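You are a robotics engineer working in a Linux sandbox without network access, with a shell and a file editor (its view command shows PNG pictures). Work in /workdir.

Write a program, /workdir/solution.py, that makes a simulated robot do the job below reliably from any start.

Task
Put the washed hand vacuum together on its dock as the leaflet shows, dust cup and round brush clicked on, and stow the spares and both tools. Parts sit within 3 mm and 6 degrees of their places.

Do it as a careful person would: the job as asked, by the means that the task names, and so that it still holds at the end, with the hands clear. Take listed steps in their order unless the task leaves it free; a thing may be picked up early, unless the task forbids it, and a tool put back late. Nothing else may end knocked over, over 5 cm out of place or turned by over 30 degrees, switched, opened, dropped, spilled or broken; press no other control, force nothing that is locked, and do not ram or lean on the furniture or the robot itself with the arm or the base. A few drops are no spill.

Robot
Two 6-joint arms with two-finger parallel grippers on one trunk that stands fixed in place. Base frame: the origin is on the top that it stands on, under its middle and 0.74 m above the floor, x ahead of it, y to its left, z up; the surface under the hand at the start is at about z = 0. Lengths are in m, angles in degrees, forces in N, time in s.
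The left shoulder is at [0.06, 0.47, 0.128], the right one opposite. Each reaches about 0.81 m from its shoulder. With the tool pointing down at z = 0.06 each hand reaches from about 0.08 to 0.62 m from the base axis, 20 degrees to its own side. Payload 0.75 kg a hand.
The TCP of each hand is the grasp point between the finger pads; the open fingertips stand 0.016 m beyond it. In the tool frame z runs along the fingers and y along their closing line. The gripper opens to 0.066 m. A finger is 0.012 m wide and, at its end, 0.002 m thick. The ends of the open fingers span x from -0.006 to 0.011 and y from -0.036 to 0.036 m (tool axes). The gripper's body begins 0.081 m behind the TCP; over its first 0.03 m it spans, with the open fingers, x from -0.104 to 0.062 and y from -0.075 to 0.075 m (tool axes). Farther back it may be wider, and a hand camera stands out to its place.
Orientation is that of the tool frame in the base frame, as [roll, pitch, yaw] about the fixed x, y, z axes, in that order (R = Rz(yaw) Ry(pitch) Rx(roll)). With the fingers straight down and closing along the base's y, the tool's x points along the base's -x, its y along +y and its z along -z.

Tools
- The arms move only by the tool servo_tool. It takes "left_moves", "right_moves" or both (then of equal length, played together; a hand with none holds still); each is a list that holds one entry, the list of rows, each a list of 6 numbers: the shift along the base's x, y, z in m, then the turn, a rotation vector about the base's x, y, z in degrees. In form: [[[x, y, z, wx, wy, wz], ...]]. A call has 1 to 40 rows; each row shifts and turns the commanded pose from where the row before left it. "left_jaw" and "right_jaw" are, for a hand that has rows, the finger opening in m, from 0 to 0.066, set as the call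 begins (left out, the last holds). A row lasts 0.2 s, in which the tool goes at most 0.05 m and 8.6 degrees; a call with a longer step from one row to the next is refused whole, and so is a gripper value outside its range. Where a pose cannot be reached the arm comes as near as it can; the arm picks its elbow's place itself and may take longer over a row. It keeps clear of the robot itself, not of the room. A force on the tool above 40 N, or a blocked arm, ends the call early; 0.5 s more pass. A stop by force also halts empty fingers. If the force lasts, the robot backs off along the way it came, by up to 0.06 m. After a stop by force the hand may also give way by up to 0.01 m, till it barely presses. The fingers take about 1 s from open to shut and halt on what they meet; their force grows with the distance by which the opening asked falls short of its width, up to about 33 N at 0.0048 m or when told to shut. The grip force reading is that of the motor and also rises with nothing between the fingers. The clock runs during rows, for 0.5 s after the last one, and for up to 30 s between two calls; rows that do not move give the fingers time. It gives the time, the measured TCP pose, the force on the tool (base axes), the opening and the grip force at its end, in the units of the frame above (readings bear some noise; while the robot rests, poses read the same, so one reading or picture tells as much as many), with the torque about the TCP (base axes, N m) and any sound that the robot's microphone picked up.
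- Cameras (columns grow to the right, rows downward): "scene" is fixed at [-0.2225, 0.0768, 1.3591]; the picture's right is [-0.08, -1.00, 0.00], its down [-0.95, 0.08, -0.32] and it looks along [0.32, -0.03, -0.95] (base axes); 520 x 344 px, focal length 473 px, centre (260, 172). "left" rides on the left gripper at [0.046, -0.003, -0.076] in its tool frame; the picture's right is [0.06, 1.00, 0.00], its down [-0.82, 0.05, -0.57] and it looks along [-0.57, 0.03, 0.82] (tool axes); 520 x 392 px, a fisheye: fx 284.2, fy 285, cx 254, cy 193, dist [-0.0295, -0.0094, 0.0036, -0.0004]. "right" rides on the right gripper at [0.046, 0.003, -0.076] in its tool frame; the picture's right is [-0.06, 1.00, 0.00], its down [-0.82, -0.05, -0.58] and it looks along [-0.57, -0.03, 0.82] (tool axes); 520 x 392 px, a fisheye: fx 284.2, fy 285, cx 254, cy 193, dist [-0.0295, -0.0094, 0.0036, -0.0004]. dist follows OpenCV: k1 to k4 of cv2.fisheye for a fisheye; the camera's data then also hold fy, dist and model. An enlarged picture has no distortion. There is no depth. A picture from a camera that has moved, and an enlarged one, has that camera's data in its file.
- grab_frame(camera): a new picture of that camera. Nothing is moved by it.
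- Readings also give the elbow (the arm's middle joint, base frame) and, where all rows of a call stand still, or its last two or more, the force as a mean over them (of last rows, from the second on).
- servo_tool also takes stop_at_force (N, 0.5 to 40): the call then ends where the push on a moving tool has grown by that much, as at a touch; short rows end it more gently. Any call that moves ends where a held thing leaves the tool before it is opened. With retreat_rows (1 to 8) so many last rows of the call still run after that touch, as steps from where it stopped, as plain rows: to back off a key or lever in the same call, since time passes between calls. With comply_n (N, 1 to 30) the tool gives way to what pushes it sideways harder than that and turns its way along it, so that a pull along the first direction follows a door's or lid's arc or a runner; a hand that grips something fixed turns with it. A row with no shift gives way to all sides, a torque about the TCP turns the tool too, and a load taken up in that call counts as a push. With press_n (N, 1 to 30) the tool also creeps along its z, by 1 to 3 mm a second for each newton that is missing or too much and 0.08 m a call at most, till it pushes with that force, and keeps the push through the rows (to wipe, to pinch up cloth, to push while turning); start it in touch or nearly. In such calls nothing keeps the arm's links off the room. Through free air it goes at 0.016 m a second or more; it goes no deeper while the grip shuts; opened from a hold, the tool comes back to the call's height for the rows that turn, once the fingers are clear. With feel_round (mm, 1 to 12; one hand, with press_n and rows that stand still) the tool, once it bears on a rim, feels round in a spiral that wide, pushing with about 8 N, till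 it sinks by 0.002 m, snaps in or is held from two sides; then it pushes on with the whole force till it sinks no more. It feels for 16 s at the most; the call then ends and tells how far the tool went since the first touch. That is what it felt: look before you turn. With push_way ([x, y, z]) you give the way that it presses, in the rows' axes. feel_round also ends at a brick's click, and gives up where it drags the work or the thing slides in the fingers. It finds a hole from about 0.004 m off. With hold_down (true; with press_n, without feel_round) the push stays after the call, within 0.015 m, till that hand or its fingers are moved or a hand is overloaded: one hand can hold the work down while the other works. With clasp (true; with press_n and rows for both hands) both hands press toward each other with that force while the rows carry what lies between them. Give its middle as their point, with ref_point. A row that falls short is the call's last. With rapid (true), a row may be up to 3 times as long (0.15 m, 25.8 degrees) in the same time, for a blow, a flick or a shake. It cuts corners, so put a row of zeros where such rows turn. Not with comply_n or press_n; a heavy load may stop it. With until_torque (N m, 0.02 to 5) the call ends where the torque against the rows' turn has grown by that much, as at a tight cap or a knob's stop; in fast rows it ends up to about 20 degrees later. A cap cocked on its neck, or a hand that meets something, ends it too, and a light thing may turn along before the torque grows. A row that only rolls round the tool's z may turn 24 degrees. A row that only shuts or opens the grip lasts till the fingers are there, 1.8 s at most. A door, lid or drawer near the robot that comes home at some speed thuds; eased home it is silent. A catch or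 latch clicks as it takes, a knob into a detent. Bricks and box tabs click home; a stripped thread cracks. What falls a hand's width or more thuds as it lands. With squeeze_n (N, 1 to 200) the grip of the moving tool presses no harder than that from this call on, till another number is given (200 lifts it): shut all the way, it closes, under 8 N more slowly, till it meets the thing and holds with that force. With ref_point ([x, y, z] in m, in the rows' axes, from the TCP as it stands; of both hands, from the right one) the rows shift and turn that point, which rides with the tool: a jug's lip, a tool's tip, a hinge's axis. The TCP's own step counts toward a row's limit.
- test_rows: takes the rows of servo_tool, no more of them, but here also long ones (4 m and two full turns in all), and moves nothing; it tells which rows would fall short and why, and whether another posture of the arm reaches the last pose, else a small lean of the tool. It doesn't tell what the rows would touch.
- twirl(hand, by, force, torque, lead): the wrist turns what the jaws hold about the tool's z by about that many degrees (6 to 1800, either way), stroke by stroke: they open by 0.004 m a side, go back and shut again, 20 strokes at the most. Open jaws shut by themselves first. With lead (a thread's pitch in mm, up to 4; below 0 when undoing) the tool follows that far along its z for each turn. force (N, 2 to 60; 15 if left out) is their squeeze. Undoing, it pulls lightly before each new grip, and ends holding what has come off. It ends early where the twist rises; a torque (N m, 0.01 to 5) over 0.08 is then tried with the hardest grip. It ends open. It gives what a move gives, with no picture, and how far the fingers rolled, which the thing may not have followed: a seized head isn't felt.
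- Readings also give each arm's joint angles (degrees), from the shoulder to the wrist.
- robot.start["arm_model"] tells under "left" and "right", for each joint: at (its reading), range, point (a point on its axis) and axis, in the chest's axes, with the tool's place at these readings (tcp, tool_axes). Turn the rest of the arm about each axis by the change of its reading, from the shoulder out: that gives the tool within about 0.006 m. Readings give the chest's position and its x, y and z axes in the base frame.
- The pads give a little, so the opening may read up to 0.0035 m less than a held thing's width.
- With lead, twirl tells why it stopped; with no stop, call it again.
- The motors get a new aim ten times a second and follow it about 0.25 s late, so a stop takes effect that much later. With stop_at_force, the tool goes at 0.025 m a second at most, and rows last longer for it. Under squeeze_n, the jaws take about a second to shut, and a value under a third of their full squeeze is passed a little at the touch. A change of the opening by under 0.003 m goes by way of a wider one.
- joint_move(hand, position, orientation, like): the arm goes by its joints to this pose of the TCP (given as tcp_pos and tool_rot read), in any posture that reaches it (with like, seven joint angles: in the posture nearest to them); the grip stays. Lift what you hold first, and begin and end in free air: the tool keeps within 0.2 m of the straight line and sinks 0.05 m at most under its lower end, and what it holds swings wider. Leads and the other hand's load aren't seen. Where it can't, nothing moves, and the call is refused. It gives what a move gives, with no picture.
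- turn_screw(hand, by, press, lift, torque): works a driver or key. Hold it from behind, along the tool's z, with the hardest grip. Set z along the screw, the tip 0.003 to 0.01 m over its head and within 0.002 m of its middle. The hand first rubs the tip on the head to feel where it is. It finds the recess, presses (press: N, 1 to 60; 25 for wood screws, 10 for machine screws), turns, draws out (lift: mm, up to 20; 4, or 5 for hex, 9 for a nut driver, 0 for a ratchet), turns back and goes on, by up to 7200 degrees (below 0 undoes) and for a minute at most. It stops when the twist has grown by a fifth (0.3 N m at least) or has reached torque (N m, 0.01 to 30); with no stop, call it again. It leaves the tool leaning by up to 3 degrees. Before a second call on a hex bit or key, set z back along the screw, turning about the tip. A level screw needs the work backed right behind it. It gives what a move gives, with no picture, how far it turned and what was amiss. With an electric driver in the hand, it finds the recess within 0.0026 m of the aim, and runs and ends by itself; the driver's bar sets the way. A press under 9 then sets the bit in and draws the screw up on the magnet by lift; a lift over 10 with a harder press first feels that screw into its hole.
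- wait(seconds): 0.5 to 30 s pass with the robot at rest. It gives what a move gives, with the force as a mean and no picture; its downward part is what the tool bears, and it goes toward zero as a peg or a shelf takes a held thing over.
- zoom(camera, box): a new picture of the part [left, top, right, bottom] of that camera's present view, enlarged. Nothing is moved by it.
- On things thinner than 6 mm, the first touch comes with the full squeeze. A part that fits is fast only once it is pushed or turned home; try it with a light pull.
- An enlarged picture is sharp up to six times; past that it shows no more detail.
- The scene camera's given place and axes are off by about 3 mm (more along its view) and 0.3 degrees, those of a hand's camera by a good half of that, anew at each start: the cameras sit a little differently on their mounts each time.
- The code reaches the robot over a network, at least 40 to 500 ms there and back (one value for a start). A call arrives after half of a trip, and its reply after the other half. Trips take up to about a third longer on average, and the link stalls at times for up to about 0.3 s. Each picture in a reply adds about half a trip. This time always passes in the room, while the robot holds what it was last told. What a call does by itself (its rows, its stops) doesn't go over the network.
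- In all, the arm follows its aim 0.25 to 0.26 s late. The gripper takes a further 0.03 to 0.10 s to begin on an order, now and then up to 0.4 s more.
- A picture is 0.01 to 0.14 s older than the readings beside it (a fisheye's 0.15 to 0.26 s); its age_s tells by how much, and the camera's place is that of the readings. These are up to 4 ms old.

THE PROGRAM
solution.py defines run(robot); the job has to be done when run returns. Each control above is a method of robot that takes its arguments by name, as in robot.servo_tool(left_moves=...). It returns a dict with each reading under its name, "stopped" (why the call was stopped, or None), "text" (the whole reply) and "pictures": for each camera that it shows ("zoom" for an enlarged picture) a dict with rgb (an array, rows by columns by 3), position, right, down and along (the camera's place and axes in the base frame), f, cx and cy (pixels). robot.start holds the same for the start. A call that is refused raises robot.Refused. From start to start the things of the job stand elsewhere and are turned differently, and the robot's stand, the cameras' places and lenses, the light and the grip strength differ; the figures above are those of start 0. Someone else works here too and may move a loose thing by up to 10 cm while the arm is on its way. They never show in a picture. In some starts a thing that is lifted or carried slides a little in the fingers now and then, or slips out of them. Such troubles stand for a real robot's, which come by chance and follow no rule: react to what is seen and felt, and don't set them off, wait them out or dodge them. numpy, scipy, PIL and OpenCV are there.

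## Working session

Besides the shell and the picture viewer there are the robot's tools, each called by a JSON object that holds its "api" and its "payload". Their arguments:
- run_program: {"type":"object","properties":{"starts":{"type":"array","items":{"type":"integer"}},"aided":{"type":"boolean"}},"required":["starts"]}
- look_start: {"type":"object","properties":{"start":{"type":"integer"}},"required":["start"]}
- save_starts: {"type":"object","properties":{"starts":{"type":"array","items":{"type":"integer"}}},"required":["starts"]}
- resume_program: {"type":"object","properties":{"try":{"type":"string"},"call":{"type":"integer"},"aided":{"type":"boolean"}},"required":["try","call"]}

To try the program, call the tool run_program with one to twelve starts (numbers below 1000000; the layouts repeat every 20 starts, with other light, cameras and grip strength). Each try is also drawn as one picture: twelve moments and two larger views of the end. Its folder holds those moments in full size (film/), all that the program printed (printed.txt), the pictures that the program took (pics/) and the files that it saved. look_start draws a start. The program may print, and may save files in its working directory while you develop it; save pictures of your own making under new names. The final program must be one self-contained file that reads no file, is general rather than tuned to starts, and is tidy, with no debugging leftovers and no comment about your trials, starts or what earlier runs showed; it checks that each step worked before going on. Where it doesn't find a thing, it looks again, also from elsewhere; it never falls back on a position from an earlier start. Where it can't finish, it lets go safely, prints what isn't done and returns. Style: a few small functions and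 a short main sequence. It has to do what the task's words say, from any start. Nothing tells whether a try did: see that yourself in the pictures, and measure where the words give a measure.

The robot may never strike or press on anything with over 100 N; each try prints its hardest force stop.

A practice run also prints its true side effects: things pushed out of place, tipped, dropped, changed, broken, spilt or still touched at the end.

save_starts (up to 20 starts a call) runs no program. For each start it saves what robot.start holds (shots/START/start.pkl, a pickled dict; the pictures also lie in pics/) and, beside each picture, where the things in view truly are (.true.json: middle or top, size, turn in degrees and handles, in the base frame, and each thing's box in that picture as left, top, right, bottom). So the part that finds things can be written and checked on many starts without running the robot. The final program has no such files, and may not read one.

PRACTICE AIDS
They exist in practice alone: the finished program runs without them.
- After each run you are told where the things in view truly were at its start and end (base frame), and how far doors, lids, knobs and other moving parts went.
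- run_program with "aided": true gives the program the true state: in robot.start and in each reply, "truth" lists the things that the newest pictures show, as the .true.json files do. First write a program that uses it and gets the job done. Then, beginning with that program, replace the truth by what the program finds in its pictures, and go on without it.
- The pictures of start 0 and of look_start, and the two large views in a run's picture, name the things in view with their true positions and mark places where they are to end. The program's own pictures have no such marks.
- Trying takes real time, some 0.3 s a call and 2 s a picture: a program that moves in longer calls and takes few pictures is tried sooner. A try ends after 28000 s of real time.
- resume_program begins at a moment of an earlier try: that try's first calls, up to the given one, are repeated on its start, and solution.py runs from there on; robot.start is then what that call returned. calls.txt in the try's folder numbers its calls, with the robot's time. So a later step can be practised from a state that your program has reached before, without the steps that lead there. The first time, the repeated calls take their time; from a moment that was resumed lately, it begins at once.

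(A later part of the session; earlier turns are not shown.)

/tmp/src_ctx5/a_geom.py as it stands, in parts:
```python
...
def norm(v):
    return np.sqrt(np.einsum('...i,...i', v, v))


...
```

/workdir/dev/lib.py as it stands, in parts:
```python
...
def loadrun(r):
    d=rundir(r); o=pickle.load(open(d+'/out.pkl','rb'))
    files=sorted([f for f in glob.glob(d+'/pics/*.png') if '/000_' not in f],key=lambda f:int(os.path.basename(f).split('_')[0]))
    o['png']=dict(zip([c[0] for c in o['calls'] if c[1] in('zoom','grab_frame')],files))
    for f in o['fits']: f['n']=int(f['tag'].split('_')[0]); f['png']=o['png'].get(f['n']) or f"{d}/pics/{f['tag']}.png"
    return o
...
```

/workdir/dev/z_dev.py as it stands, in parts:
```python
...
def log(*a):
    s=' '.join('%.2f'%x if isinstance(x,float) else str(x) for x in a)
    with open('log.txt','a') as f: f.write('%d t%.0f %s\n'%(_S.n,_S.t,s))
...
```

View /tmp/m.png

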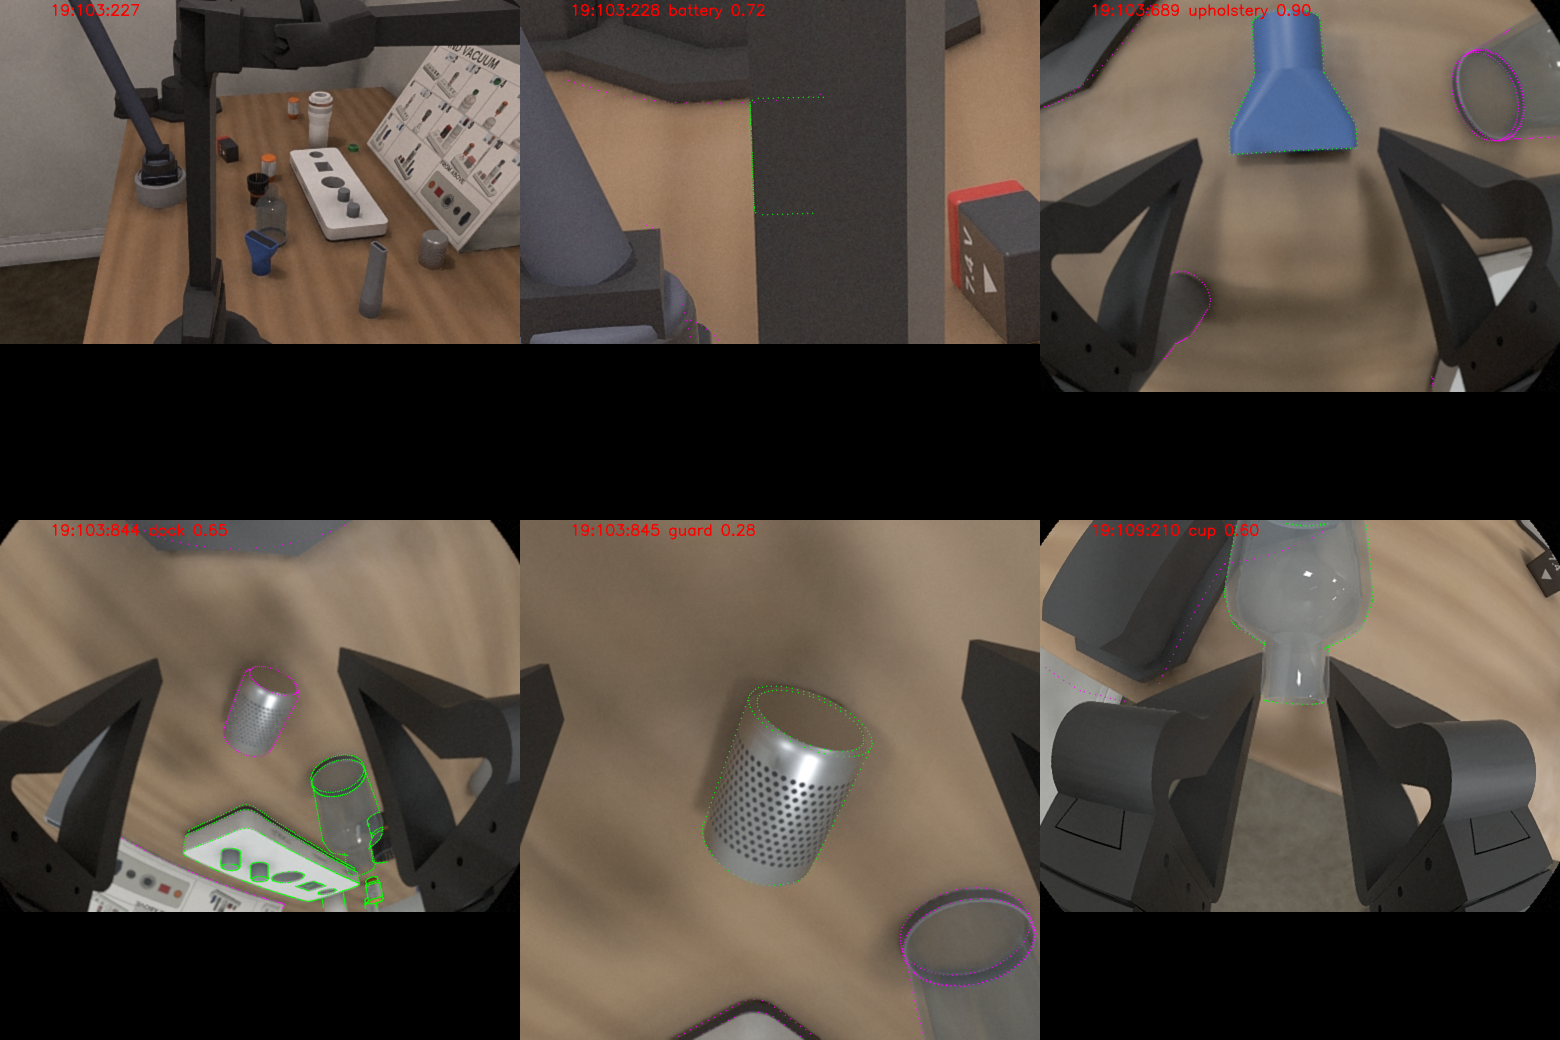

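```bash
cd /workdir/dev; P="FIND|fetch|closed|TROUBLE|FELL|DROP|lifted|STOP"; ./lg 19:111 438 717 "fetch|FELL|lifted" | cut -c1-130; echo; ./lg 19:101 655 700 "$P|down|opened|grip|RESULT" | cut -c1-130; echo; ./lg 19:110 150 880 "FIND|TROUBLE" | cut -c1-150 | grep -v "^[0-9]* FIND [a-z]* [0-9]*_[a-z]* \[[0-9., ]*\] [a-z]" | head -48
```

```text
451 lifted 21.60 [-0.41 0.7 -2.1 -0.0 0.4 0.2] cup xyz [84, 114, 93] yaw -136.0 tilt 0 foot 40
468 FELL cup xyz [122, 22, 27] yaw -84.0 tilt 90 foot -9
472 fetch cup 34.85 2.20 left 0.0 0.0 90.0 0.35
485 lifted 53.00 [0.53 0.1 -0.2 0.0 0.2 0.1] cup xyz [122, 21, 67] yaw -84.0 tilt 90 foot 30
515 fetch cup 33.90 1.11 left 0.0 0.0 110.0 20.82
529 lifted 21.40 [1.38 -1.4 0.0 -0.8 0.4 -0.4] cup xyz [492, 190, 67] yaw 93.0 tilt 90 foot 28
559 fetch cup 33.86 1.08 left 0.0 0.0 110.0 19.80
571 lifted 20.60 [0.42 0.1 -0.3 -0.2 0.5 0.0] cup xyz [487, 187, 67] yaw 86.0 tilt 90 foot 34
602 fetch cup 33.89 1.10 left 0.0 0.0 110.0 20.74
617 lifted 20.60 [1.44 1.4 0.3 -0.1 0.1 0.6] cup xyz [488, 176, 67] yaw 89.0 tilt 90 foot 33
647 fetch cup 33.98 1.19 left 0.0 0.0 110.0 20.63
659 lifted 20.40 [-0.23 0.3 -2.5 -0.1 0.0 -0.0] cup xyz [487, 179, 66] yaw 90.0 tilt 90 foot 32
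688 fetch cup 33.94 1.15 left 0.0 0.0 110.0 20.07
703 lifted 20.60 [-0.09 -0.3 0.8 -0.3 0.0 -0.1] cup xyz [491, 176, 68] yaw 91.0 tilt 90 foot 35

660 FIND motor 658_scene [1.2, 0.0, 0.02] [141.54 133.0 26.7] 85.9 111.2 motor xyz [141, 133, 26] yaw -155.0 tilt 87 foot -5
661 FIND battery 658_scene [0.94] [196. 277.05 30.9] 0.0 106.7 battery xyz [196, 277, 31] yaw 107.0 tilt 0 foot 0
661 FELL motor xyz [141, 133, 26] yaw -155.0 tilt 87 foot -5
665 FIND motor 664_left [1.14, 0.0, 0.0] [141.88 133.65 27.8] 86.6 109.3 motor xyz [141, 133, 26] yaw -155.0 tilt 87 foot -5
665 fetch motor 7.59 4.74 left 0.0 0.0 70.0 16.67
677 closed 53.60 [0.59 -1.0 0.3 -0.2 -0.2 0.1] [0. 5. 0.9]
679 grip 0.75 215 [0.18 1.4 -13.8 6.9 2.8 0.6]
679 lifted 53.60 [-6.62 -0.3 13.4 0.4 -7.8 -0.3] motor xyz [141, 135, 56] yaw -155.0 tilt 77 foot 13
681 grip 0.23 200 [13.06 7.3 2.4 3.8 -6.8 1.0]
685 down 11.65 [1.05 1.0 10.2 0.2 -0.2 0.2] [0.7 -0.2 -1.2]
686 down 7.65 [0.43 1.4 7.5 0.3 -0.0 0.0] [-0.3 -0.2 -0.4]
687 down 3.65 [0.23 1.3 2.1 0.1 -0.1 -0.1] [0.8 -0.4 -0.4]
688 down -0.35 [-0.08 1.9 -2.3 0.1 -0.1 -0.1] [2.4 -1. -0.1]
689 down -4.35 [1.45 0.6 -4.3 -0.0 -0.4 0.1] [-3.5 5. -0.9]
690 down -8.35 [1.27 -1.2 -4.3 -0.4 0.0 0.3] [-3.9 4.2 3.5]
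691 down -9.39 [1.15 -1.2 -4.4 -0.4 0.0 0.3] [3.3 -0.8 7.1]
693 opened [2.17 1.28 -2.7 0.1 0.0 0.1]
696 RESULT motor rounds 1 calls 50 doubtful ['brush', 'battery'] lost [] motor xyz [190, 52, 26] yaw -60.0 tilt 87 foot -5

150 FIND motor 148_scene [1.26, 0.0, 0.0] [234.89 328.62 23.8] 87.1 141.5 motor xyz [239, 320, 26] yaw -121.0 tilt 87 foot -14
155 FIND motor 153_left [1.23, 0.0, 0.57] [234.68 328.0 25.4] 86.8 147.7 motor xyz [239, 320, 26] yaw -121.0 tilt 87 foot -14
175 TROUBLE the fingers missed the motor
191 FIND motor 189_scene [1.26, 0.0, -0.03] [234.9 328.63 23.8] 87.1 132.2 motor xyz [239, 320, 26] yaw -121.0 tilt 87 foot -14
194 TROUBLE the motor is not where it seemed to be
215 FIND motor 207_scene [0.41, 0.0, -0.02, 0.75] [231.34 315.7 50.8] 128.2 -48.0 motor xyz [239, 320, 26] yaw -121.0 tilt 87 foot -14
218 TROUBLE the motor is not where it seemed to be
239 FIND motor 231_scene [0.41, 0.0, -0.04, 0.55] [200.11 328.1 68.4] 151.8 -91.9 motor xyz [239, 320, 26] yaw -121.0 tilt 87 foot -14
252 FIND motor 244_scene [0.63, 0.0, -0.03, 0.58] [256.42 313.3 24.8] 90.7 5.1 motor xyz [239, 320, 26] yaw -121.0 tilt 87 foot -14
263 FIND motor 255_scene [0.41, 0.0, -0.04, 0.49] [253.69 287.6 70.8] 28.6 -155.7 motor xyz [239, 320, 26] yaw -121.0 tilt 87 foot -14
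274 FIND motor 266_scene [0.63, 0.0, 0.0, 0.56] [256.41 313.3 24.9] 90.7 9.5 motor xyz [239, 320, 26] yaw -121.0 tilt 87 foot -14
284 FIND motor 278_scene [0.63, 0.0, 0.0, 0.56] [256.38 313.2 25.0] 90.7 -14.5 motor xyz [239, 320, 26] yaw -121.0 tilt 87 foot -14
296 FIND motor 289_scene [0.63, 0.0, 0.0, 0.58] [256.42 313.3 24.9] 90.7 8.8 motor xyz [239, 320, 26] yaw -121.0 tilt 87 foot -14
302 FIND motor 288_right [0.43, 0.0, -0.12, 0.95] [228.22 291.2 44.2] 67.5 -149.1 motor xyz [239, 320, 26] yaw -121.0 tilt 87 foot -14
306 TROUBLE the motor is not where it seemed to be
327 FIND motor 319_scene [0.41, 0.0, 0.07, 0.55] [199.24 326.6 71.6] 151.5 -89.5 motor xyz [239, 320, 26] yaw -121.0 tilt 87 foot -14
340 FIND motor 332_scene [0.63, 0.0, -0.04, 0.58] [256.44 313.3 24.9] 90.7 6.8 motor xyz [239, 320, 26] yaw -121.0 tilt 87 foot -14
351 FIND motor 343_scene [0.41, 0.0, -0.04, 0.56] [200.07 328.5 67.8] 152.1 -90.1 motor xyz [239, 320, 26] yaw -121.0 tilt 87 foot -14
362 FIND motor 354_scene [0.41, 0.0, 0.0, 0.56] [199.34 326.3 72.3] 151.6 -81.4 motor xyz [239, 320, 26] yaw -121.0 tilt 87 foot -14
372 FIND motor 366_scene [0.41, 0.0, 0.0, 0.56] [199.25 326.4 71.8] 151.5 -92.7 motor xyz [239, 320, 26] yaw -121.0 tilt 87 foot -14
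383 FIND motor 376_scene [0.63, 0.0, 0.0, 0.57] [256.47 313.3 24.8] 90.7 6.9 motor xyz [239, 320, 26] yaw -121.0 tilt 87 foot -14
391 FIND motor 375_right [0.24, 0.0, 0.11, 0.58] [251.57 297.2 33.3] 108.5 -87.9 motor xyz [239, 320, 26] yaw -121.0 tilt 87 foot -14
403 FIND motor 395_scene [0.63, 0.0, 0.0, 0.56] [256.34 313.2 25.0] 90.7 -16.2 motor xyz [239, 320, 26] yaw -121.0 tilt 87 foot -14
412 FIND motor 394_right [0.38, 0.0, 0.14, 0.56] [208.03 314.5 38.0] 105.6 -72.2 motor xyz [239, 320, 26] yaw -121.0 tilt 87 foot -14
423 FIND motor 415_scene [0.41, 0.0, -0.02, 0.53] [200.13 326.7 70.4] 151.9 -87.0 motor xyz [239, 320, 26] yaw -121.0 tilt 87 foot -14
428 TROUBLE the battery is not where it was
441 FIND battery 440_scene [1.05, 0.0, 0.0] [181.09 -135.99 30.9] 0.0 154.1 battery xyz [186, -144, 31] yaw -27.0 tilt 0 foot 0
446 FIND battery 445_right [0.88, 0.0, 0.0] [181.21 -135.71 30.9] 0.0 -26.5 battery xyz [186, -144, 31] yaw -27.0 tilt 0 foot 0
478 FIND brush 477_scene [1.15, 0.0, 0.0] [555.49 -256.1 17.43] 81.5 -121.9 brush xyz [562, -266, 20] yaw -105.0 tilt 80 foot -8
484 FIND brush 483_right [1.14, 0.0, 0.0] [559.84 -256.65 18.5] 80.4 -127.9 brush xyz [562, -266, 20] yaw -105.0 tilt 80 foot -8
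546 FIND crevice 545_scene [0.93, 0.0, 0.0] [238.91 314.35 14.1] 90.8 115.8 crevice xyz [297, -36, 90] yaw 91.0 tilt 0 foot 32
550 TROUBLE the crevice is not where it seemed to be
563 FIND crevice 562_scene [0.92, 0.0, 0.0] [254.49 337.24 14.5] 89.7 47.3 crevice xyz [297, -36, 90] yaw 91.0 tilt 0 foot 32
566 TROUBLE the crevice is not where it seemed to be
586 FIND crevice 578_scene [0.45, 0.0, 0.0, 0.81] [225.08 302.5 59.5] 81.8 49.2 crevice xyz [297, -36, 90] yaw 91.0 tilt 0 foot 32
589 TROUBLE the crevice is not where it seemed to be
609 FIND crevice 601_scene [0.48, 0.0, 0.0, 0.68] [246.42 323.4 40.6] 70.3 63.7 crevice xyz [297, -36, 90] yaw 91.0 tilt 0 foot 32
618 FIND crevice 613_right [0.6, 0.0, 0.85] [300.86 -10.2 81.2] 9.7 -73.5 crevice xyz [297, -36, 90] yaw 91.0 tilt 0 foot 32
627 FIND crevice 623_right [1.01, 0.0, 0.56] [291.51 -27.9 89.5] 0.0 90.2 crevice xyz [297, -36, 90] yaw 91.0 tilt 0 foot 32
679 TROUBLE the fingers missed the cup
692 FIND cup 691_scene [0.91, 0.0, 0.0] [403.34 417.21 52.5] 0.0 0.7 cup xyz [409, 410, 53] yaw 110.0 tilt 0 foot 0
697 FIND cup 696_left [0.89, 0.0, 0.0] [403.75 417.24 52.5] 0.0 -1.6 cup xyz [409, 410, 53] yaw 110.0 tilt 0 foot 0
701 TROUBLE the filter is not where it was
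714 FIND filter 713_scene [1.06, 0.0, 0.0] [382.22 264.25 27.5] 0.0 3.6 filter xyz [388, 257, 28] yaw -63.0 tilt 0 foot 0 | filter xyz [261, 395, 28] 
718 TROUBLE the filter is not where it seemed to be
738 FIND filter 730_scene [0.41, 0.0, 0.0, 0.54] [206. 341.47 34.3] 115.3 62.4 filter xyz [388, 257, 28] yaw -63.0 tilt 0 foot 0 | filter xyz [261, 39
751 FIND filter 743_scene [0.39, 0.0, 0.0, 0.55] [206.75 342.6 31.3] 115.5 37.5 filter xyz [388, 257, 28] yaw -63.0 tilt 0 foot 0 | filter xyz [261, 3
762 FIND filter 754_scene [0.42, 0.0, 0.0, 0.53] [206.78 342.7 31.2] 115.5 38.1 filter xyz [388, 257, 28] yaw -63.0 tilt 0 foot 0 | filter xyz [261, 3
```

```bash
cd /workdir/dev; ./lg 19:110 100 218 "sight|follow|closed|TROUBLE| at " xxx | cut -c1-130 | tail -62; ./lg 19:110 660 720 "sight|closed|TROUBLE| at " xxx | cut -c1-130
```

```text
111 follow 10 [2.49 0.9 -1.64 -0.1 -0.1 0.1] [-0.3 0.1 -0.0 0.2 0.3 -0.3] [-1. 1.]
112 sight left dock 0.77 505 [-2.16 -1.3 -0.6 0.2 0.1 -0.5]
116 follow 20 [-0.64 0.24 1.2 0.6 0.1 -0.5] [-0.2 0.0 0.0 0.1 0.0 -0.3] [-1. 1.]
117 sight left motor 0.86 227 [0.06 0.9 -2.3 0.3 0.5 -0.1]
118 follow 2 [-4.84 2.71 27.5 0.5 -0.4 -0.4] [-0.1 0.2 0.1 0.2 -0.2 -0.3] [1. 1.]
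119 follow 2 [-4.94 1.91 31.2 -0.0 -0.9 -0.3] [-0.0 0.4 0.2 0.2 -0.5 -0.3] [1. 1.]
120 follow 3 [-6.43 1.13 30.8 -0.0 -1.1 -0.5] [0.0 0.6 0.3 0.1 -0.8 -0.3] [1. 1.]
120 at [-14.1 5.02 64.62 -0.0 -0.9 -0.8] motor xyz [239, 320, 26] yaw -121.0 tilt 87 foot -14
121 sight left motor 0.86 228 [-0.09 -0.0 -0.2 0.1 0.2 -0.0]
122 follow 4 [-10.47 3.83 54.4 -0.0 -1.7 -0.6] [0.1 0.8 0.4 0.2 -1.1 -0.3] [1. 1.]
123 follow 4 [-9.15 5.14 53.9 -0.0 -1.9 -0.4] [0.1 1.0 0.5 0.2 -1.4 -0.3] [1. 1.]
124 follow 4 [-8.94 5.85 54.6 -0.1 -1.8 -0.3] [0.2 1.2 0.6 0.2 -1.7 -0.3] [1. 1.]
124 at [-12.61 6.27 66.0 -0.1 -1.5 -0.9] motor xyz [239, 320, 26] yaw -121.0 tilt 87 foot -14
125 sight left motor 0.87 245 [-0.13 -0.0 -0.4 0.1 0.2 0.]
126 follow 5 [-10.84 5.63 64.5 -0.3 -2.1 -0.7] [0.3 1.5 0.7 0.2 -2.0 -0.4] [1. 1.]
127 follow 5 [-13.01 5.73 65.3 -0.2 -2.0 -0.7] [0.3 1.7 0.8 0.3 -2.3 -0.4] [1. 1.]
128 follow 5 [-14.08 6.94 67.8 -0.2 -2.2 -0.5] [0.4 1.9 0.9 0.3 -2.6 -0.4] [1. 1.]
128 at [-15.9 5.58 67.5 -0.3 -1.85 -1.1] motor xyz [239, 320, 26] yaw -121.0 tilt 87 foot -14
129 sight left motor 0.87 244 [-0.05 0.4 -0.1 0.1 0.1 -0.]
130 follow 5 [-12.95 6.62 67.9 -0.2 -2.1 -0.5] [0.5 2.1 1.0 0.3 -2.9 -0.4] [1. 1.]
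131 follow 5 [-13.72 7.34 67.0 -0.1 -2.0 -0.6] [0.6 2.4 1.1 0.4 -3. -0.4] [1. 1.]
132 follow 5 [-13.12 8.14 66.4 0.0 -2.0 -0.6] [0.6 2.6 1.2 0.4 -3. -0.5] [1. 1.]
132 at [-14.83 6.74 66.1 -0.0 -1.7 -1.2] motor xyz [239, 320, 26] yaw -121.0 tilt 87 foot -14
133 closed 0.00 [-14.88 6.9 65.0 -0.1 -1.6 -1.1] [-1.2 0. 2.9]
134 TROUBLE the fingers missed the motor
136 follow 20 [-1.82 15.35 50.9 -1.3 3.1 -0.0] [0.6 2.5 1.5 0.4 -3. -0.5] [1. -1.]
151 follow 2 [-1.89 12.13 49.2 -1.3 3.2 -0.2] [0.5 2.4 1.8 0.4 -3. -0.6] [-1. 1.]
152 follow 11 [-12.11 8.73 56.9 1.8 3.1 -0.2] [0.5 2.5 1.9 0.4 -3. -0.6] [-1. 1.]
153 sight left dock 0.77 661 [0.41 -0.8 0.1 0.2 -0.1 -0.2]
157 follow 20 [-13.2 8.97 59.99 0.8 -1.8 -0.5] [0.7 2.6 2.1 0.4 -3. -0.6] [-1. 1.]
158 sight left motor 0.78 305 [-0.42 1.4 -2.2 0.5 0.7 -0.1]
159 follow 6 [-14.96 13.21 58.3 1.0 -1.4 -0.4] [0.7 2.8 2.2 0.4 -3. -0.5] [1. 1.]
160 follow 5 [-15.69 15.36 57.1 1.2 -1.3 -0.3] [0.8 3. 2.3 0.4 -3. -0.5] [1. 1.]
161 follow 5 [-15.48 13.27 58.1 1.5 -0.9 -0.0] [0.9 3. 2.4 0.3 -3. -0.5] [1. 1.]
161 at [-23.75 16.66 91.7 1.6 -0.6 -0.6] motor xyz [239, 320, 26] yaw -121.0 tilt 87 foot -14
162 sight left motor 0.76 281 [-0.19 0.3 -0.2 0.1 0.0 -0.0]
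163 follow 6 [-21. 19.14 76.63 2. -1.2 0.1] [1. 3. 2.5 0.3 -3. -0.5] [1. 1.]
164 follow 6 [-20.78 18.55 75.7 2.2 -1. 0.1] [1.0 3. 2.6 0.4 -3. -0.5] [1. 1.]
165 follow 6 [-22.27 21.06 77.4 2.2 -0.9 0.2] [1.1 3. 2.7 0.4 -3. -0.5] [1. 1.]
165 at [-26.68 20.98 88.5 2.1 -0.5 -0.6] motor xyz [239, 320, 26] yaw -121.0 tilt 87 foot -14
166 sight left motor 0.80 285 [-0.29 0.1 0.2 0.0 0.1 0.0]
167 follow 7 [-26.09 25.58 90.9 2.7 -1.1 0.3] [1.2 3. 2.8 0.4 -3. -0.5] [1. 1.]
168 follow 7 [-26.55 24.9 89.71 2.7 -1.1 0.1] [1.2 3. 2.9 0.4 -3. -0.5] [1. 1.]
169 follow 7 [-27.74 27.41 92.6 2.8 -1.2 0.3] [1.3 3. 2.9 0.4 -3. -0.5] [1. 1.]
169 at [-30.3 25.48 91.95 2.8 -0.7 -0.7] motor xyz [239, 320, 26] yaw -121.0 tilt 87 foot -14
170 sight left motor 0.81 282 [0.06 0.0 -0.2 0.0 0.0 0.0]
171 follow 7 [-25.7 27.78 91.13 3.0 -1.0 0.4] [1.4 3. 3. 0.4 -3. -0.5] [1. 1.]
172 follow 7 [-26.67 26.19 91.2 2.9 -1.3 0.3] [1.4 3. 3. 0.4 -3. -0.5] [1. 1.]
173 follow 7 [-26.43 29.21 91.6 2.9 -1.1 0.5] [1.5 3. 3. 0.5 -3. -0.6] [1. 1.]
173 at [-28.83 27.21 91.0 2.8 -0.6 -0.4] motor xyz [239, 320, 26] yaw -121.0 tilt 87 foot -14
174 closed 0.00 [-28.61 27.6 89.9 3.1 -0.4 -0.3] [1. 1. 2.]
175 TROUBLE the fingers missed the motor
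177 follow 20 [-12.84 24.23 76.5 -2.8 4.8 0.6] [1.4 2.9 3. 0.5 -3. -0.6] [1. -1.]
192 follow 3 [-15.79 35.32 114.4 -3.4 6.4 1.2] [1.4 2.8 3. 0.5 -3. -0.7] [-1. 1.]
193 follow 13 [227.64 206.16 231.3 -0.3 7.4 52.3] [1.2 2.6 3. 0.5 -3. -0.7] [-1. 1.]
194 sight left dock 0.53 567 [3.58 -4.0 1.5 -0.4 -0.0 -0.0]
194 TROUBLE the motor is not where it seemed to be
195 follow 5 [-18.37 37.38 118.2 -3.0 6.2 0.8] [1.2 2.6 3. 0.5 -3. -0.7] [-1. 1.]
216 follow 5 [-17.65 38.18 117.4 -3.1 6.3 0.8] [1.1 2.5 3. 0.5 -3. -0.8] [-1. 1.]
217 follow 13 [226.95 218.1 206.94 0.0 7.6 55.2] [0.9 2.3 3. 0.5 -3. -0.8] [-1. 1.]
218 sight left dock 0.51 564 [-0.24 0.3 0.0 -0.0 -0.2 -0.0]
218 TROUBLE the motor is not where it seemed to be
662 sight left cup 0.46 273 [0.07 -0.2 -0.1 -0.1 -0.1 -0.0]
665 at [17.71 202.93 250.9 -1.5 23.7 31.1] cup xyz [409, 410, 53] yaw 110.0 tilt 0 foot 0
666 sight left cup 0.45 278 [0.1 0.14 0.0 0. -0.1 -0.0]
669 at [17.14 205.08 250.6 -1.5 23.8 31.5] cup xyz [409, 410, 53] yaw 110.0 tilt 0 foot 0
670 sight left cup 0.51 394 [-0.51 -1.1 -2.2 0.9 0.9 -0.3]
673 at [9.71 214.46 250.4 -2.8 22.9 32.2] cup xyz [409, 410, 53] yaw 110.0 tilt 0 foot 0
674 sight left cup 0.51 394 [-0.17 0.1 -0.1 0.0 0.0 0.0]
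677 at [8.94 216.53 251.3 -2.8 22.7 32.5] cup xyz [409, 410, 53] yaw 110.0 tilt 0 foot 0
678 closed 0.00 [8.55 217.1 251.6 -2.8 22.7 32.6] [-3.8 -2.1 -5.6]
679 TROUBLE the fingers missed the cup
696 sight left dock 0 0 [0. 0. 0. -0. -0. -0.]
701 sight left filter 0 0 [0. 0. 0. 0. -0. 0.]
701 TROUBLE the filter is not where it was
718 sight left dock 0.49 201 [0.66 0.2 -0.9 -0.0 -0.9 -0.0]
718 TROUBLE the filter is not where it seemed to be
```

```bash
cd /workdir/dev; cat > /tmp/a.py <<'E'
from lib import *
import collections
o=loadrun('19:110')
print(o['calls'][117][3]['text'])
K=collections.Counter()
for d in glob.glob('/workdir/runs/01[89]_start*'):
    o=pickle.load(open(d+'/out.pkl','rb'))
    for c in o['calls']:
        if c[1]=='servo_tool':
            for k in c[3]:
                if not k.startswith(('left_','right_')): K[k]+=1
            for l in c[3]['text'].split('\n'):
                if l.split(':')[0] not in c[3]: K[l[:60]]+=1
print(K)
E
python3 - < /tmp/a.py; for s in 0 5 9 10 11; do awk '{l=$0; gsub(/[][]/," "); if($3=="follow"){d=sqrt($5^2+$6^2+$7^2); if(d>11) print p" || "substr(l,1,70)}; if($3=="=====") p=$4}' /workdir/runs/018_start$s/log.txt; done
```

```text
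t: 174.9
left_tcp_pos: [0.194, 0.3578, 0.0919]
left_tool_rot: [-176.3, -26.1, -37.4]
left_wrist_force: [1.1, -3.9, -0.1]
left_wrist_torque: [0.01, -0.06, 0.02]
left_opening: 0.0659
left_finger_force: 0.0
left_joint angles: [50.6, -51.2, 0.0, 159.0, -12.6, 48.1, -159.5]
left_elbow: [-0.0649, 0.6218, 0.363]
left hand out of reach, approached as far as the arm can: row 1 (row 1: the arm would meet the robot's body; short by 0.016 m and 1.0 degrees)
right_tcp_pos: [0.4299, -0.5502, 0.2331]
right_tool_rot: [179.5, 0.8, 168.1]
right_wrist_force: [0.5, 0.4, -0.1]
right_wrist_torque: [0.0, 0.0, -0.02]
right_opening: 0.0659
right_finger_force: 0.0
right_joint angles: [-12.5, 3.2, 0.0, 85.2, 0.5, 90.9, -0.7]
right_elbow: [0.1339, -0.486, 0.424]
left joints allow a turn about the tool's z of: [10.0, -330.0]
chest position: [0.0, -0.0, 0.128]
chest axes: [[1.0, 0.0, 0.0], [0.0, 1.0, 0.0], [0.0, 0.0, 1.0]]
Counter({'stopped': 7698, 'text': 7698, 't': 7698, 'chest position': 7698, 'chest axes': 7698, 'truth': 7698, "left joints allow a turn about the tool's z of": 4417, "right joints allow a turn about the tool's z of": 3281, 'stops so far': 518, 'left hand out of reach, approached as far as the arm can': 147, 'heard': 69, 'right hand out of reach, approached as far as the arm can': 5, 'stopped in row 3 (left hand)': 3, 'stopped in row 10 (right hand)': 1, 'stopped in row 1 (left hand)': 1, 'stopped in row 4 (right hand)': 1, 'stopped in row 6 (right hand)': 1, 'stopped in row 9 (left hand)': 1, 'stopped in row 7 (right hand)': 1, 'stopped in row 9 (right hand)': 1})
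guard || 281 t323 follow 12 [ -1.64 -13.35  -7.65  -1.57  -1.93   1.26] [-1.56 
guard || 287 t332 follow 2 [ -2.15 -10.98  -4.74  -1.52  -1.59   1.23] [-1.42  
guard || 326 t374 follow 4 [ -1.4  -10.65  -2.86  -2.09  -2.24   0.86] [-1.6   
guard || 327 t376 follow 6 [ -1.3  -12.25  -4.    -1.9   -2.31   0.91] [-1.47  
guard || 329 t378 follow 3 [ -2.79 -11.56   1.87  -2.25  -2.05   0.67] [-1.31  
cup || 356 t416 follow 13 [  5.19 -10.29 -12.81   0.08  -0.14   0.13] [-0.44 
cup || 362 t426 follow 1 [  4.54  -7.48 -10.02  -0.01  -0.37   0.4 ] [-0.43  
cup || 407 t486 follow 6 [ 4.39 -8.52 -7.75 -0.67 -0.65  0.54] [-0.39  2.68  
cup || 408 t488 follow 6 [ 3.06 -9.95 -7.72 -0.13 -0.3   0.32] [-0.33  2.38  
battery || 529 t710 follow 2 [ 9.32  4.04  4.26 -3.64  0.21  2.03] [ 0.91  1.97  
battery || 530 t712 follow 5 [10.04  3.64  3.47 -3.66  0.61  1.83] [ 0.74  1.81  
battery || 586 t800 follow 32 [11.09  3.86  2.52 -2.01 -2.27 -0.6 ] [ 0.47  2.26 
filter || 677 t930 follow 20 [ 13.33  -2.9  -12.52  -3.03   1.16   0.46] [ 1.67 
filter || 679 t932 follow 1 [10.78 -3.96 -6.8  -3.02  0.94  0.56] [ 1.58  2.68 -
filter || 680 t934 follow 1 [10.8  -3.63 -7.41 -2.93  0.97  0.57] [ 1.49  2.7  -
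filter || 681 t935 follow 1 [10.6  -3.23 -8.31 -2.67  0.87  0.24] [ 1.4   2.7  -
filter || 688 t948 follow 5 [14.79 -2.18 -8.52 -3.49  0.52  0.37] [ 1.7   2.83 -
filter || 689 t950 follow 6 [13.84 -4.29 -7.33 -3.19  0.56  0.52] [ 1.6   2.83 -
filter || 690 t957 follow 31 [11.71 10.97 -1.71 -1.69 -3.22  0.16] [ 1.33  2.73 
filter || 744 t1026 follow 21 [10.26  8.18 -2.57 -1.7  -2.87 -0.37] [ 1.    2.56
filter || 859 t1191 follow 21 [10.97  4.35  2.25 -1.68 -2.53 -0.49] [ 0.83  2.33
filter || 986 t1363 follow 21 [10.98  3.91  1.59 -1.78 -2.72 -0.67] [ 0.65  2.2 
crevice || 1049 t1449 follow 14 [ 6.81  9.01  4.73  2.68 -1.6   1.39] [-0.91  1.7
upholstery || 1106 t1528 follow 13 [ 9.32  7.04  1.17  2.69 -1.35  1.5 ] [-1.16  1.9
```

```bash
cd /workdir/dev; cat > knocks.py <<'E'
import sys,glob,pickle,numpy as np
NAMES={'charging dock':'dock','motor unit':'motor','scent disc':'disc','pleated filter':'filter','mesh guard':'guard','spare battery':'battery','crevice tool':'crevice','upholstery tool':'upholstery','dust cup':'cup','round dusting brush':'brush','leaflet':'leaflet'}
for d in sorted(glob.glob('/workdir/runs/%03d_start*'%int(sys.argv[1]))):
    o=pickle.load(open(d+'/out.pkl','rb')); L=[l.split() for l in open(d+'/log.txt') if l[0].isdigit()]
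    cur=[(int(w[0]),w[3]) for w in L if w[2] in('=====','fetch')]; drops=[int(w[0]) for w in L if w[2]=='DROP' or 'slipped' in w]
    last={}; out=[]
    for n,name,kw,r in o['calls']:
        if name=='servo_tool': continue
        for t in r.get('truth') or []:
            k=NAMES[t['name']]; c=np.array(t['centre']); S=last.setdefault(k,[])
            near=min(S,key=lambda s:np.linalg.norm(s[0]-c),default=None)
            if near is not None and np.linalg.norm(near[0]-c)<0.006: near[0],near[1]=c,n; continue
            if len(S)<1+(k=='filter'): S.append([c,n]); continue
            if k=='filter': near=min(S,key=lambda s:(any(np.linalg.norm(s[0]-x['centre'])<0.006 for x in r['truth']),np.linalg.norm(s[0]-c)))
            kinds=[x for m,x in cur if m<=near[1]][-1:]+[x for m,x in cur if near[1]<m<=n]
            if k not in kinds: out.append('%s %d-%d by %s%s %dmm t%d'%(k,near[1],n,'/'.join(kinds),' (drop)' if any(near[1]-3<=x<=n for x in drops) else '',np.linalg.norm(near[0]-c)*1000,t['tilt']))
            near[0],near[1]=c,n
    print(d.split('start')[1],'; '.join(out))
E
python3 knocks.py 19; python3 knocks.py 18;  ./lg 19:102 316 470 "FIND|fetch|closed|TROUBLE|FELL|lifted|grip|opened|RESULT" | cut -c1-150 | tail -22
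```

```text
100 disc 29-32 by cup (drop) 12mm t0; filter 223-226 by motor (drop) 204mm t90
101 brush 439-442 by guard (drop) 28mm t0; battery 643-646 by motor (drop) 95mm t0
102 filter 29-32 by cup (drop) 174mm t90; guard 95-98 by motor (drop) 171mm t0; battery 129-131 by motor 38mm t90; upholstery 129-131 by motor 66mm t99
103 filter 138-141 by cup (drop) 11mm t0
104 guard 91-94 by motor (drop) 23mm t0; filter 288-291 by crevice (drop) 7mm t0
105 upholstery 397-400 by battery (drop) 157mm t99
106 battery 431-434 by cup (drop) 41mm t90; brush 431-434 by cup (drop) 7mm t0
107 disc 201-204 by motor (drop) 72mm t0; crevice 263-266 by filter (drop) 9mm t0
108 filter 172-175 by cup (drop) 49mm t90; guard 524-527 by filter (drop) 13mm t0
109 disc 33-36 by guard (drop) 21mm t0; disc 321-324 by upholstery (drop) 108mm t180; cup 386-389 by brush (drop) 17mm t90; filter 648-651 by motor (drop) 24mm t0
110 
111 filter 953-956 by motor (drop) 46mm t90
0 
10 cup 158-161 by filter 82mm t0
11 
21 motor 743-746 by cup 62mm t1; guard 743-746 by cup 63mm t1; motor 746-748 by cup 279mm t98; guard 746-748 by cup 277mm t99; motor 748-763 by cup 40mm t89; guard 748-763 by cup 27mm t90; filter 309-768 by cup/cup/cup/cup (drop) 256mm t94
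3 motor 357-359 by filter 7mm t8; guard 357-359 by filter 25mm t8; cup 357-359 by filter 23mm t8; motor 364-367 by filter 7mm t0; guard 364-367 by filter 24mm t0; cup 364-367 by filter 23mm t0; guard 840-842 by filter 159mm t90; cup 840-842 by filter 174mm t90; brush 840-842 by filter 36mm t30
5 
6 
9 
354 FIND upholstery 353_right [0.87, 0.0, 0.0] [224.44 -51.41 15.1] 97.5 -61.2 upholstery xyz [222, -54, 15] yaw 119.0 tilt 99 foot -6
354 fetch upholstery 37.88 6.18 right 0.0 0.0 90.0 7.56
364 closed 55.10 [-0.58 0.1 0.7 0.2 -0.0 0.0] [2.9 7.2 0.]
366 grip 0.83 79 [0.35 0.1 -0.3 0.5 -0.5 -0.4]
366 lifted 55.10 [0.31 -0.7 0.9 0.5 0.0 0.6] upholstery xyz [223, -55, 56] yaw 120.0 tilt 99 foot 36
368 TROUBLE the upholstery slipped out of the fingers
380 FIND upholstery 379_scene [1.31, 0.0, 0.0] [264.39 -60.96 14.3] 101.4 55.4 upholstery xyz [261, -63, 15] yaw 58.0 tilt 99 foot -6
384 FIND upholstery 383_right [1.0, 0.0, 0.0] [263.63 -65.04 18.7] 95.7 72.2 upholstery xyz [261, -63, 15] yaw 58.0 tilt 99 foot -6
384 fetch upholstery 41.39 7.23 left 0.0 0.0 135.0 39.31
397 closed 30.00 [-0.22 -1.5 0.3 -0.9 0.2 -0.0] [-3.8 6.1 0.1]
399 grip 0.58 141 [0.13 -1.2 0.6 0.7 -0.4 -0.6]
399 lifted 30.00 [0.09 0.1 -0.7 0.5 1.8 0.3] upholstery xyz [260, -64, 54] yaw 60.0 tilt 99 foot 34
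401 grip 0.59 141 [-0.27 0.3 -0.7 0.0 0.5 1.7]
410 opened [-0.06 -1.98 0.6 -0.6 -0.1 -0.0]
425 FIND upholstery 424_right [1.12, 0.0, 0.0] [288.43 -125.26 15.1] 97.4 88.3 upholstery xyz [285, -126, 15] yaw 87.0 tilt 99 foot -6
425 fetch upholstery 7.54 4.24 right 0.0 0.0 60.0 37.45
443 closed 54.80 [-0.76 -1.9 -1.1 -1.3 0.2 0.2] [2.6 2.3 3.1]
445 grip 0.97 81 [-0.91 0.1 -0.2 -1.0 0.0 0.2]
445 lifted 54.80 [3.1 0. -0.66 -0.1 0.3 -0.1] upholstery xyz [284, -127, 56] yaw 88.0 tilt 98 foot 36
448 grip 0.86 89 [-0.86 2.2 0.1 0.6 0.9 -0.0]
455 opened [0.01 7.77 9.5 4.5 0.5 -0.3]
458 RESULT upholstery rounds 3 calls 120 doubtful ['filter', 'battery'] lost [] upholstery xyz [242, -44, 15] yaw -94.0 tilt 99 foot -6
```

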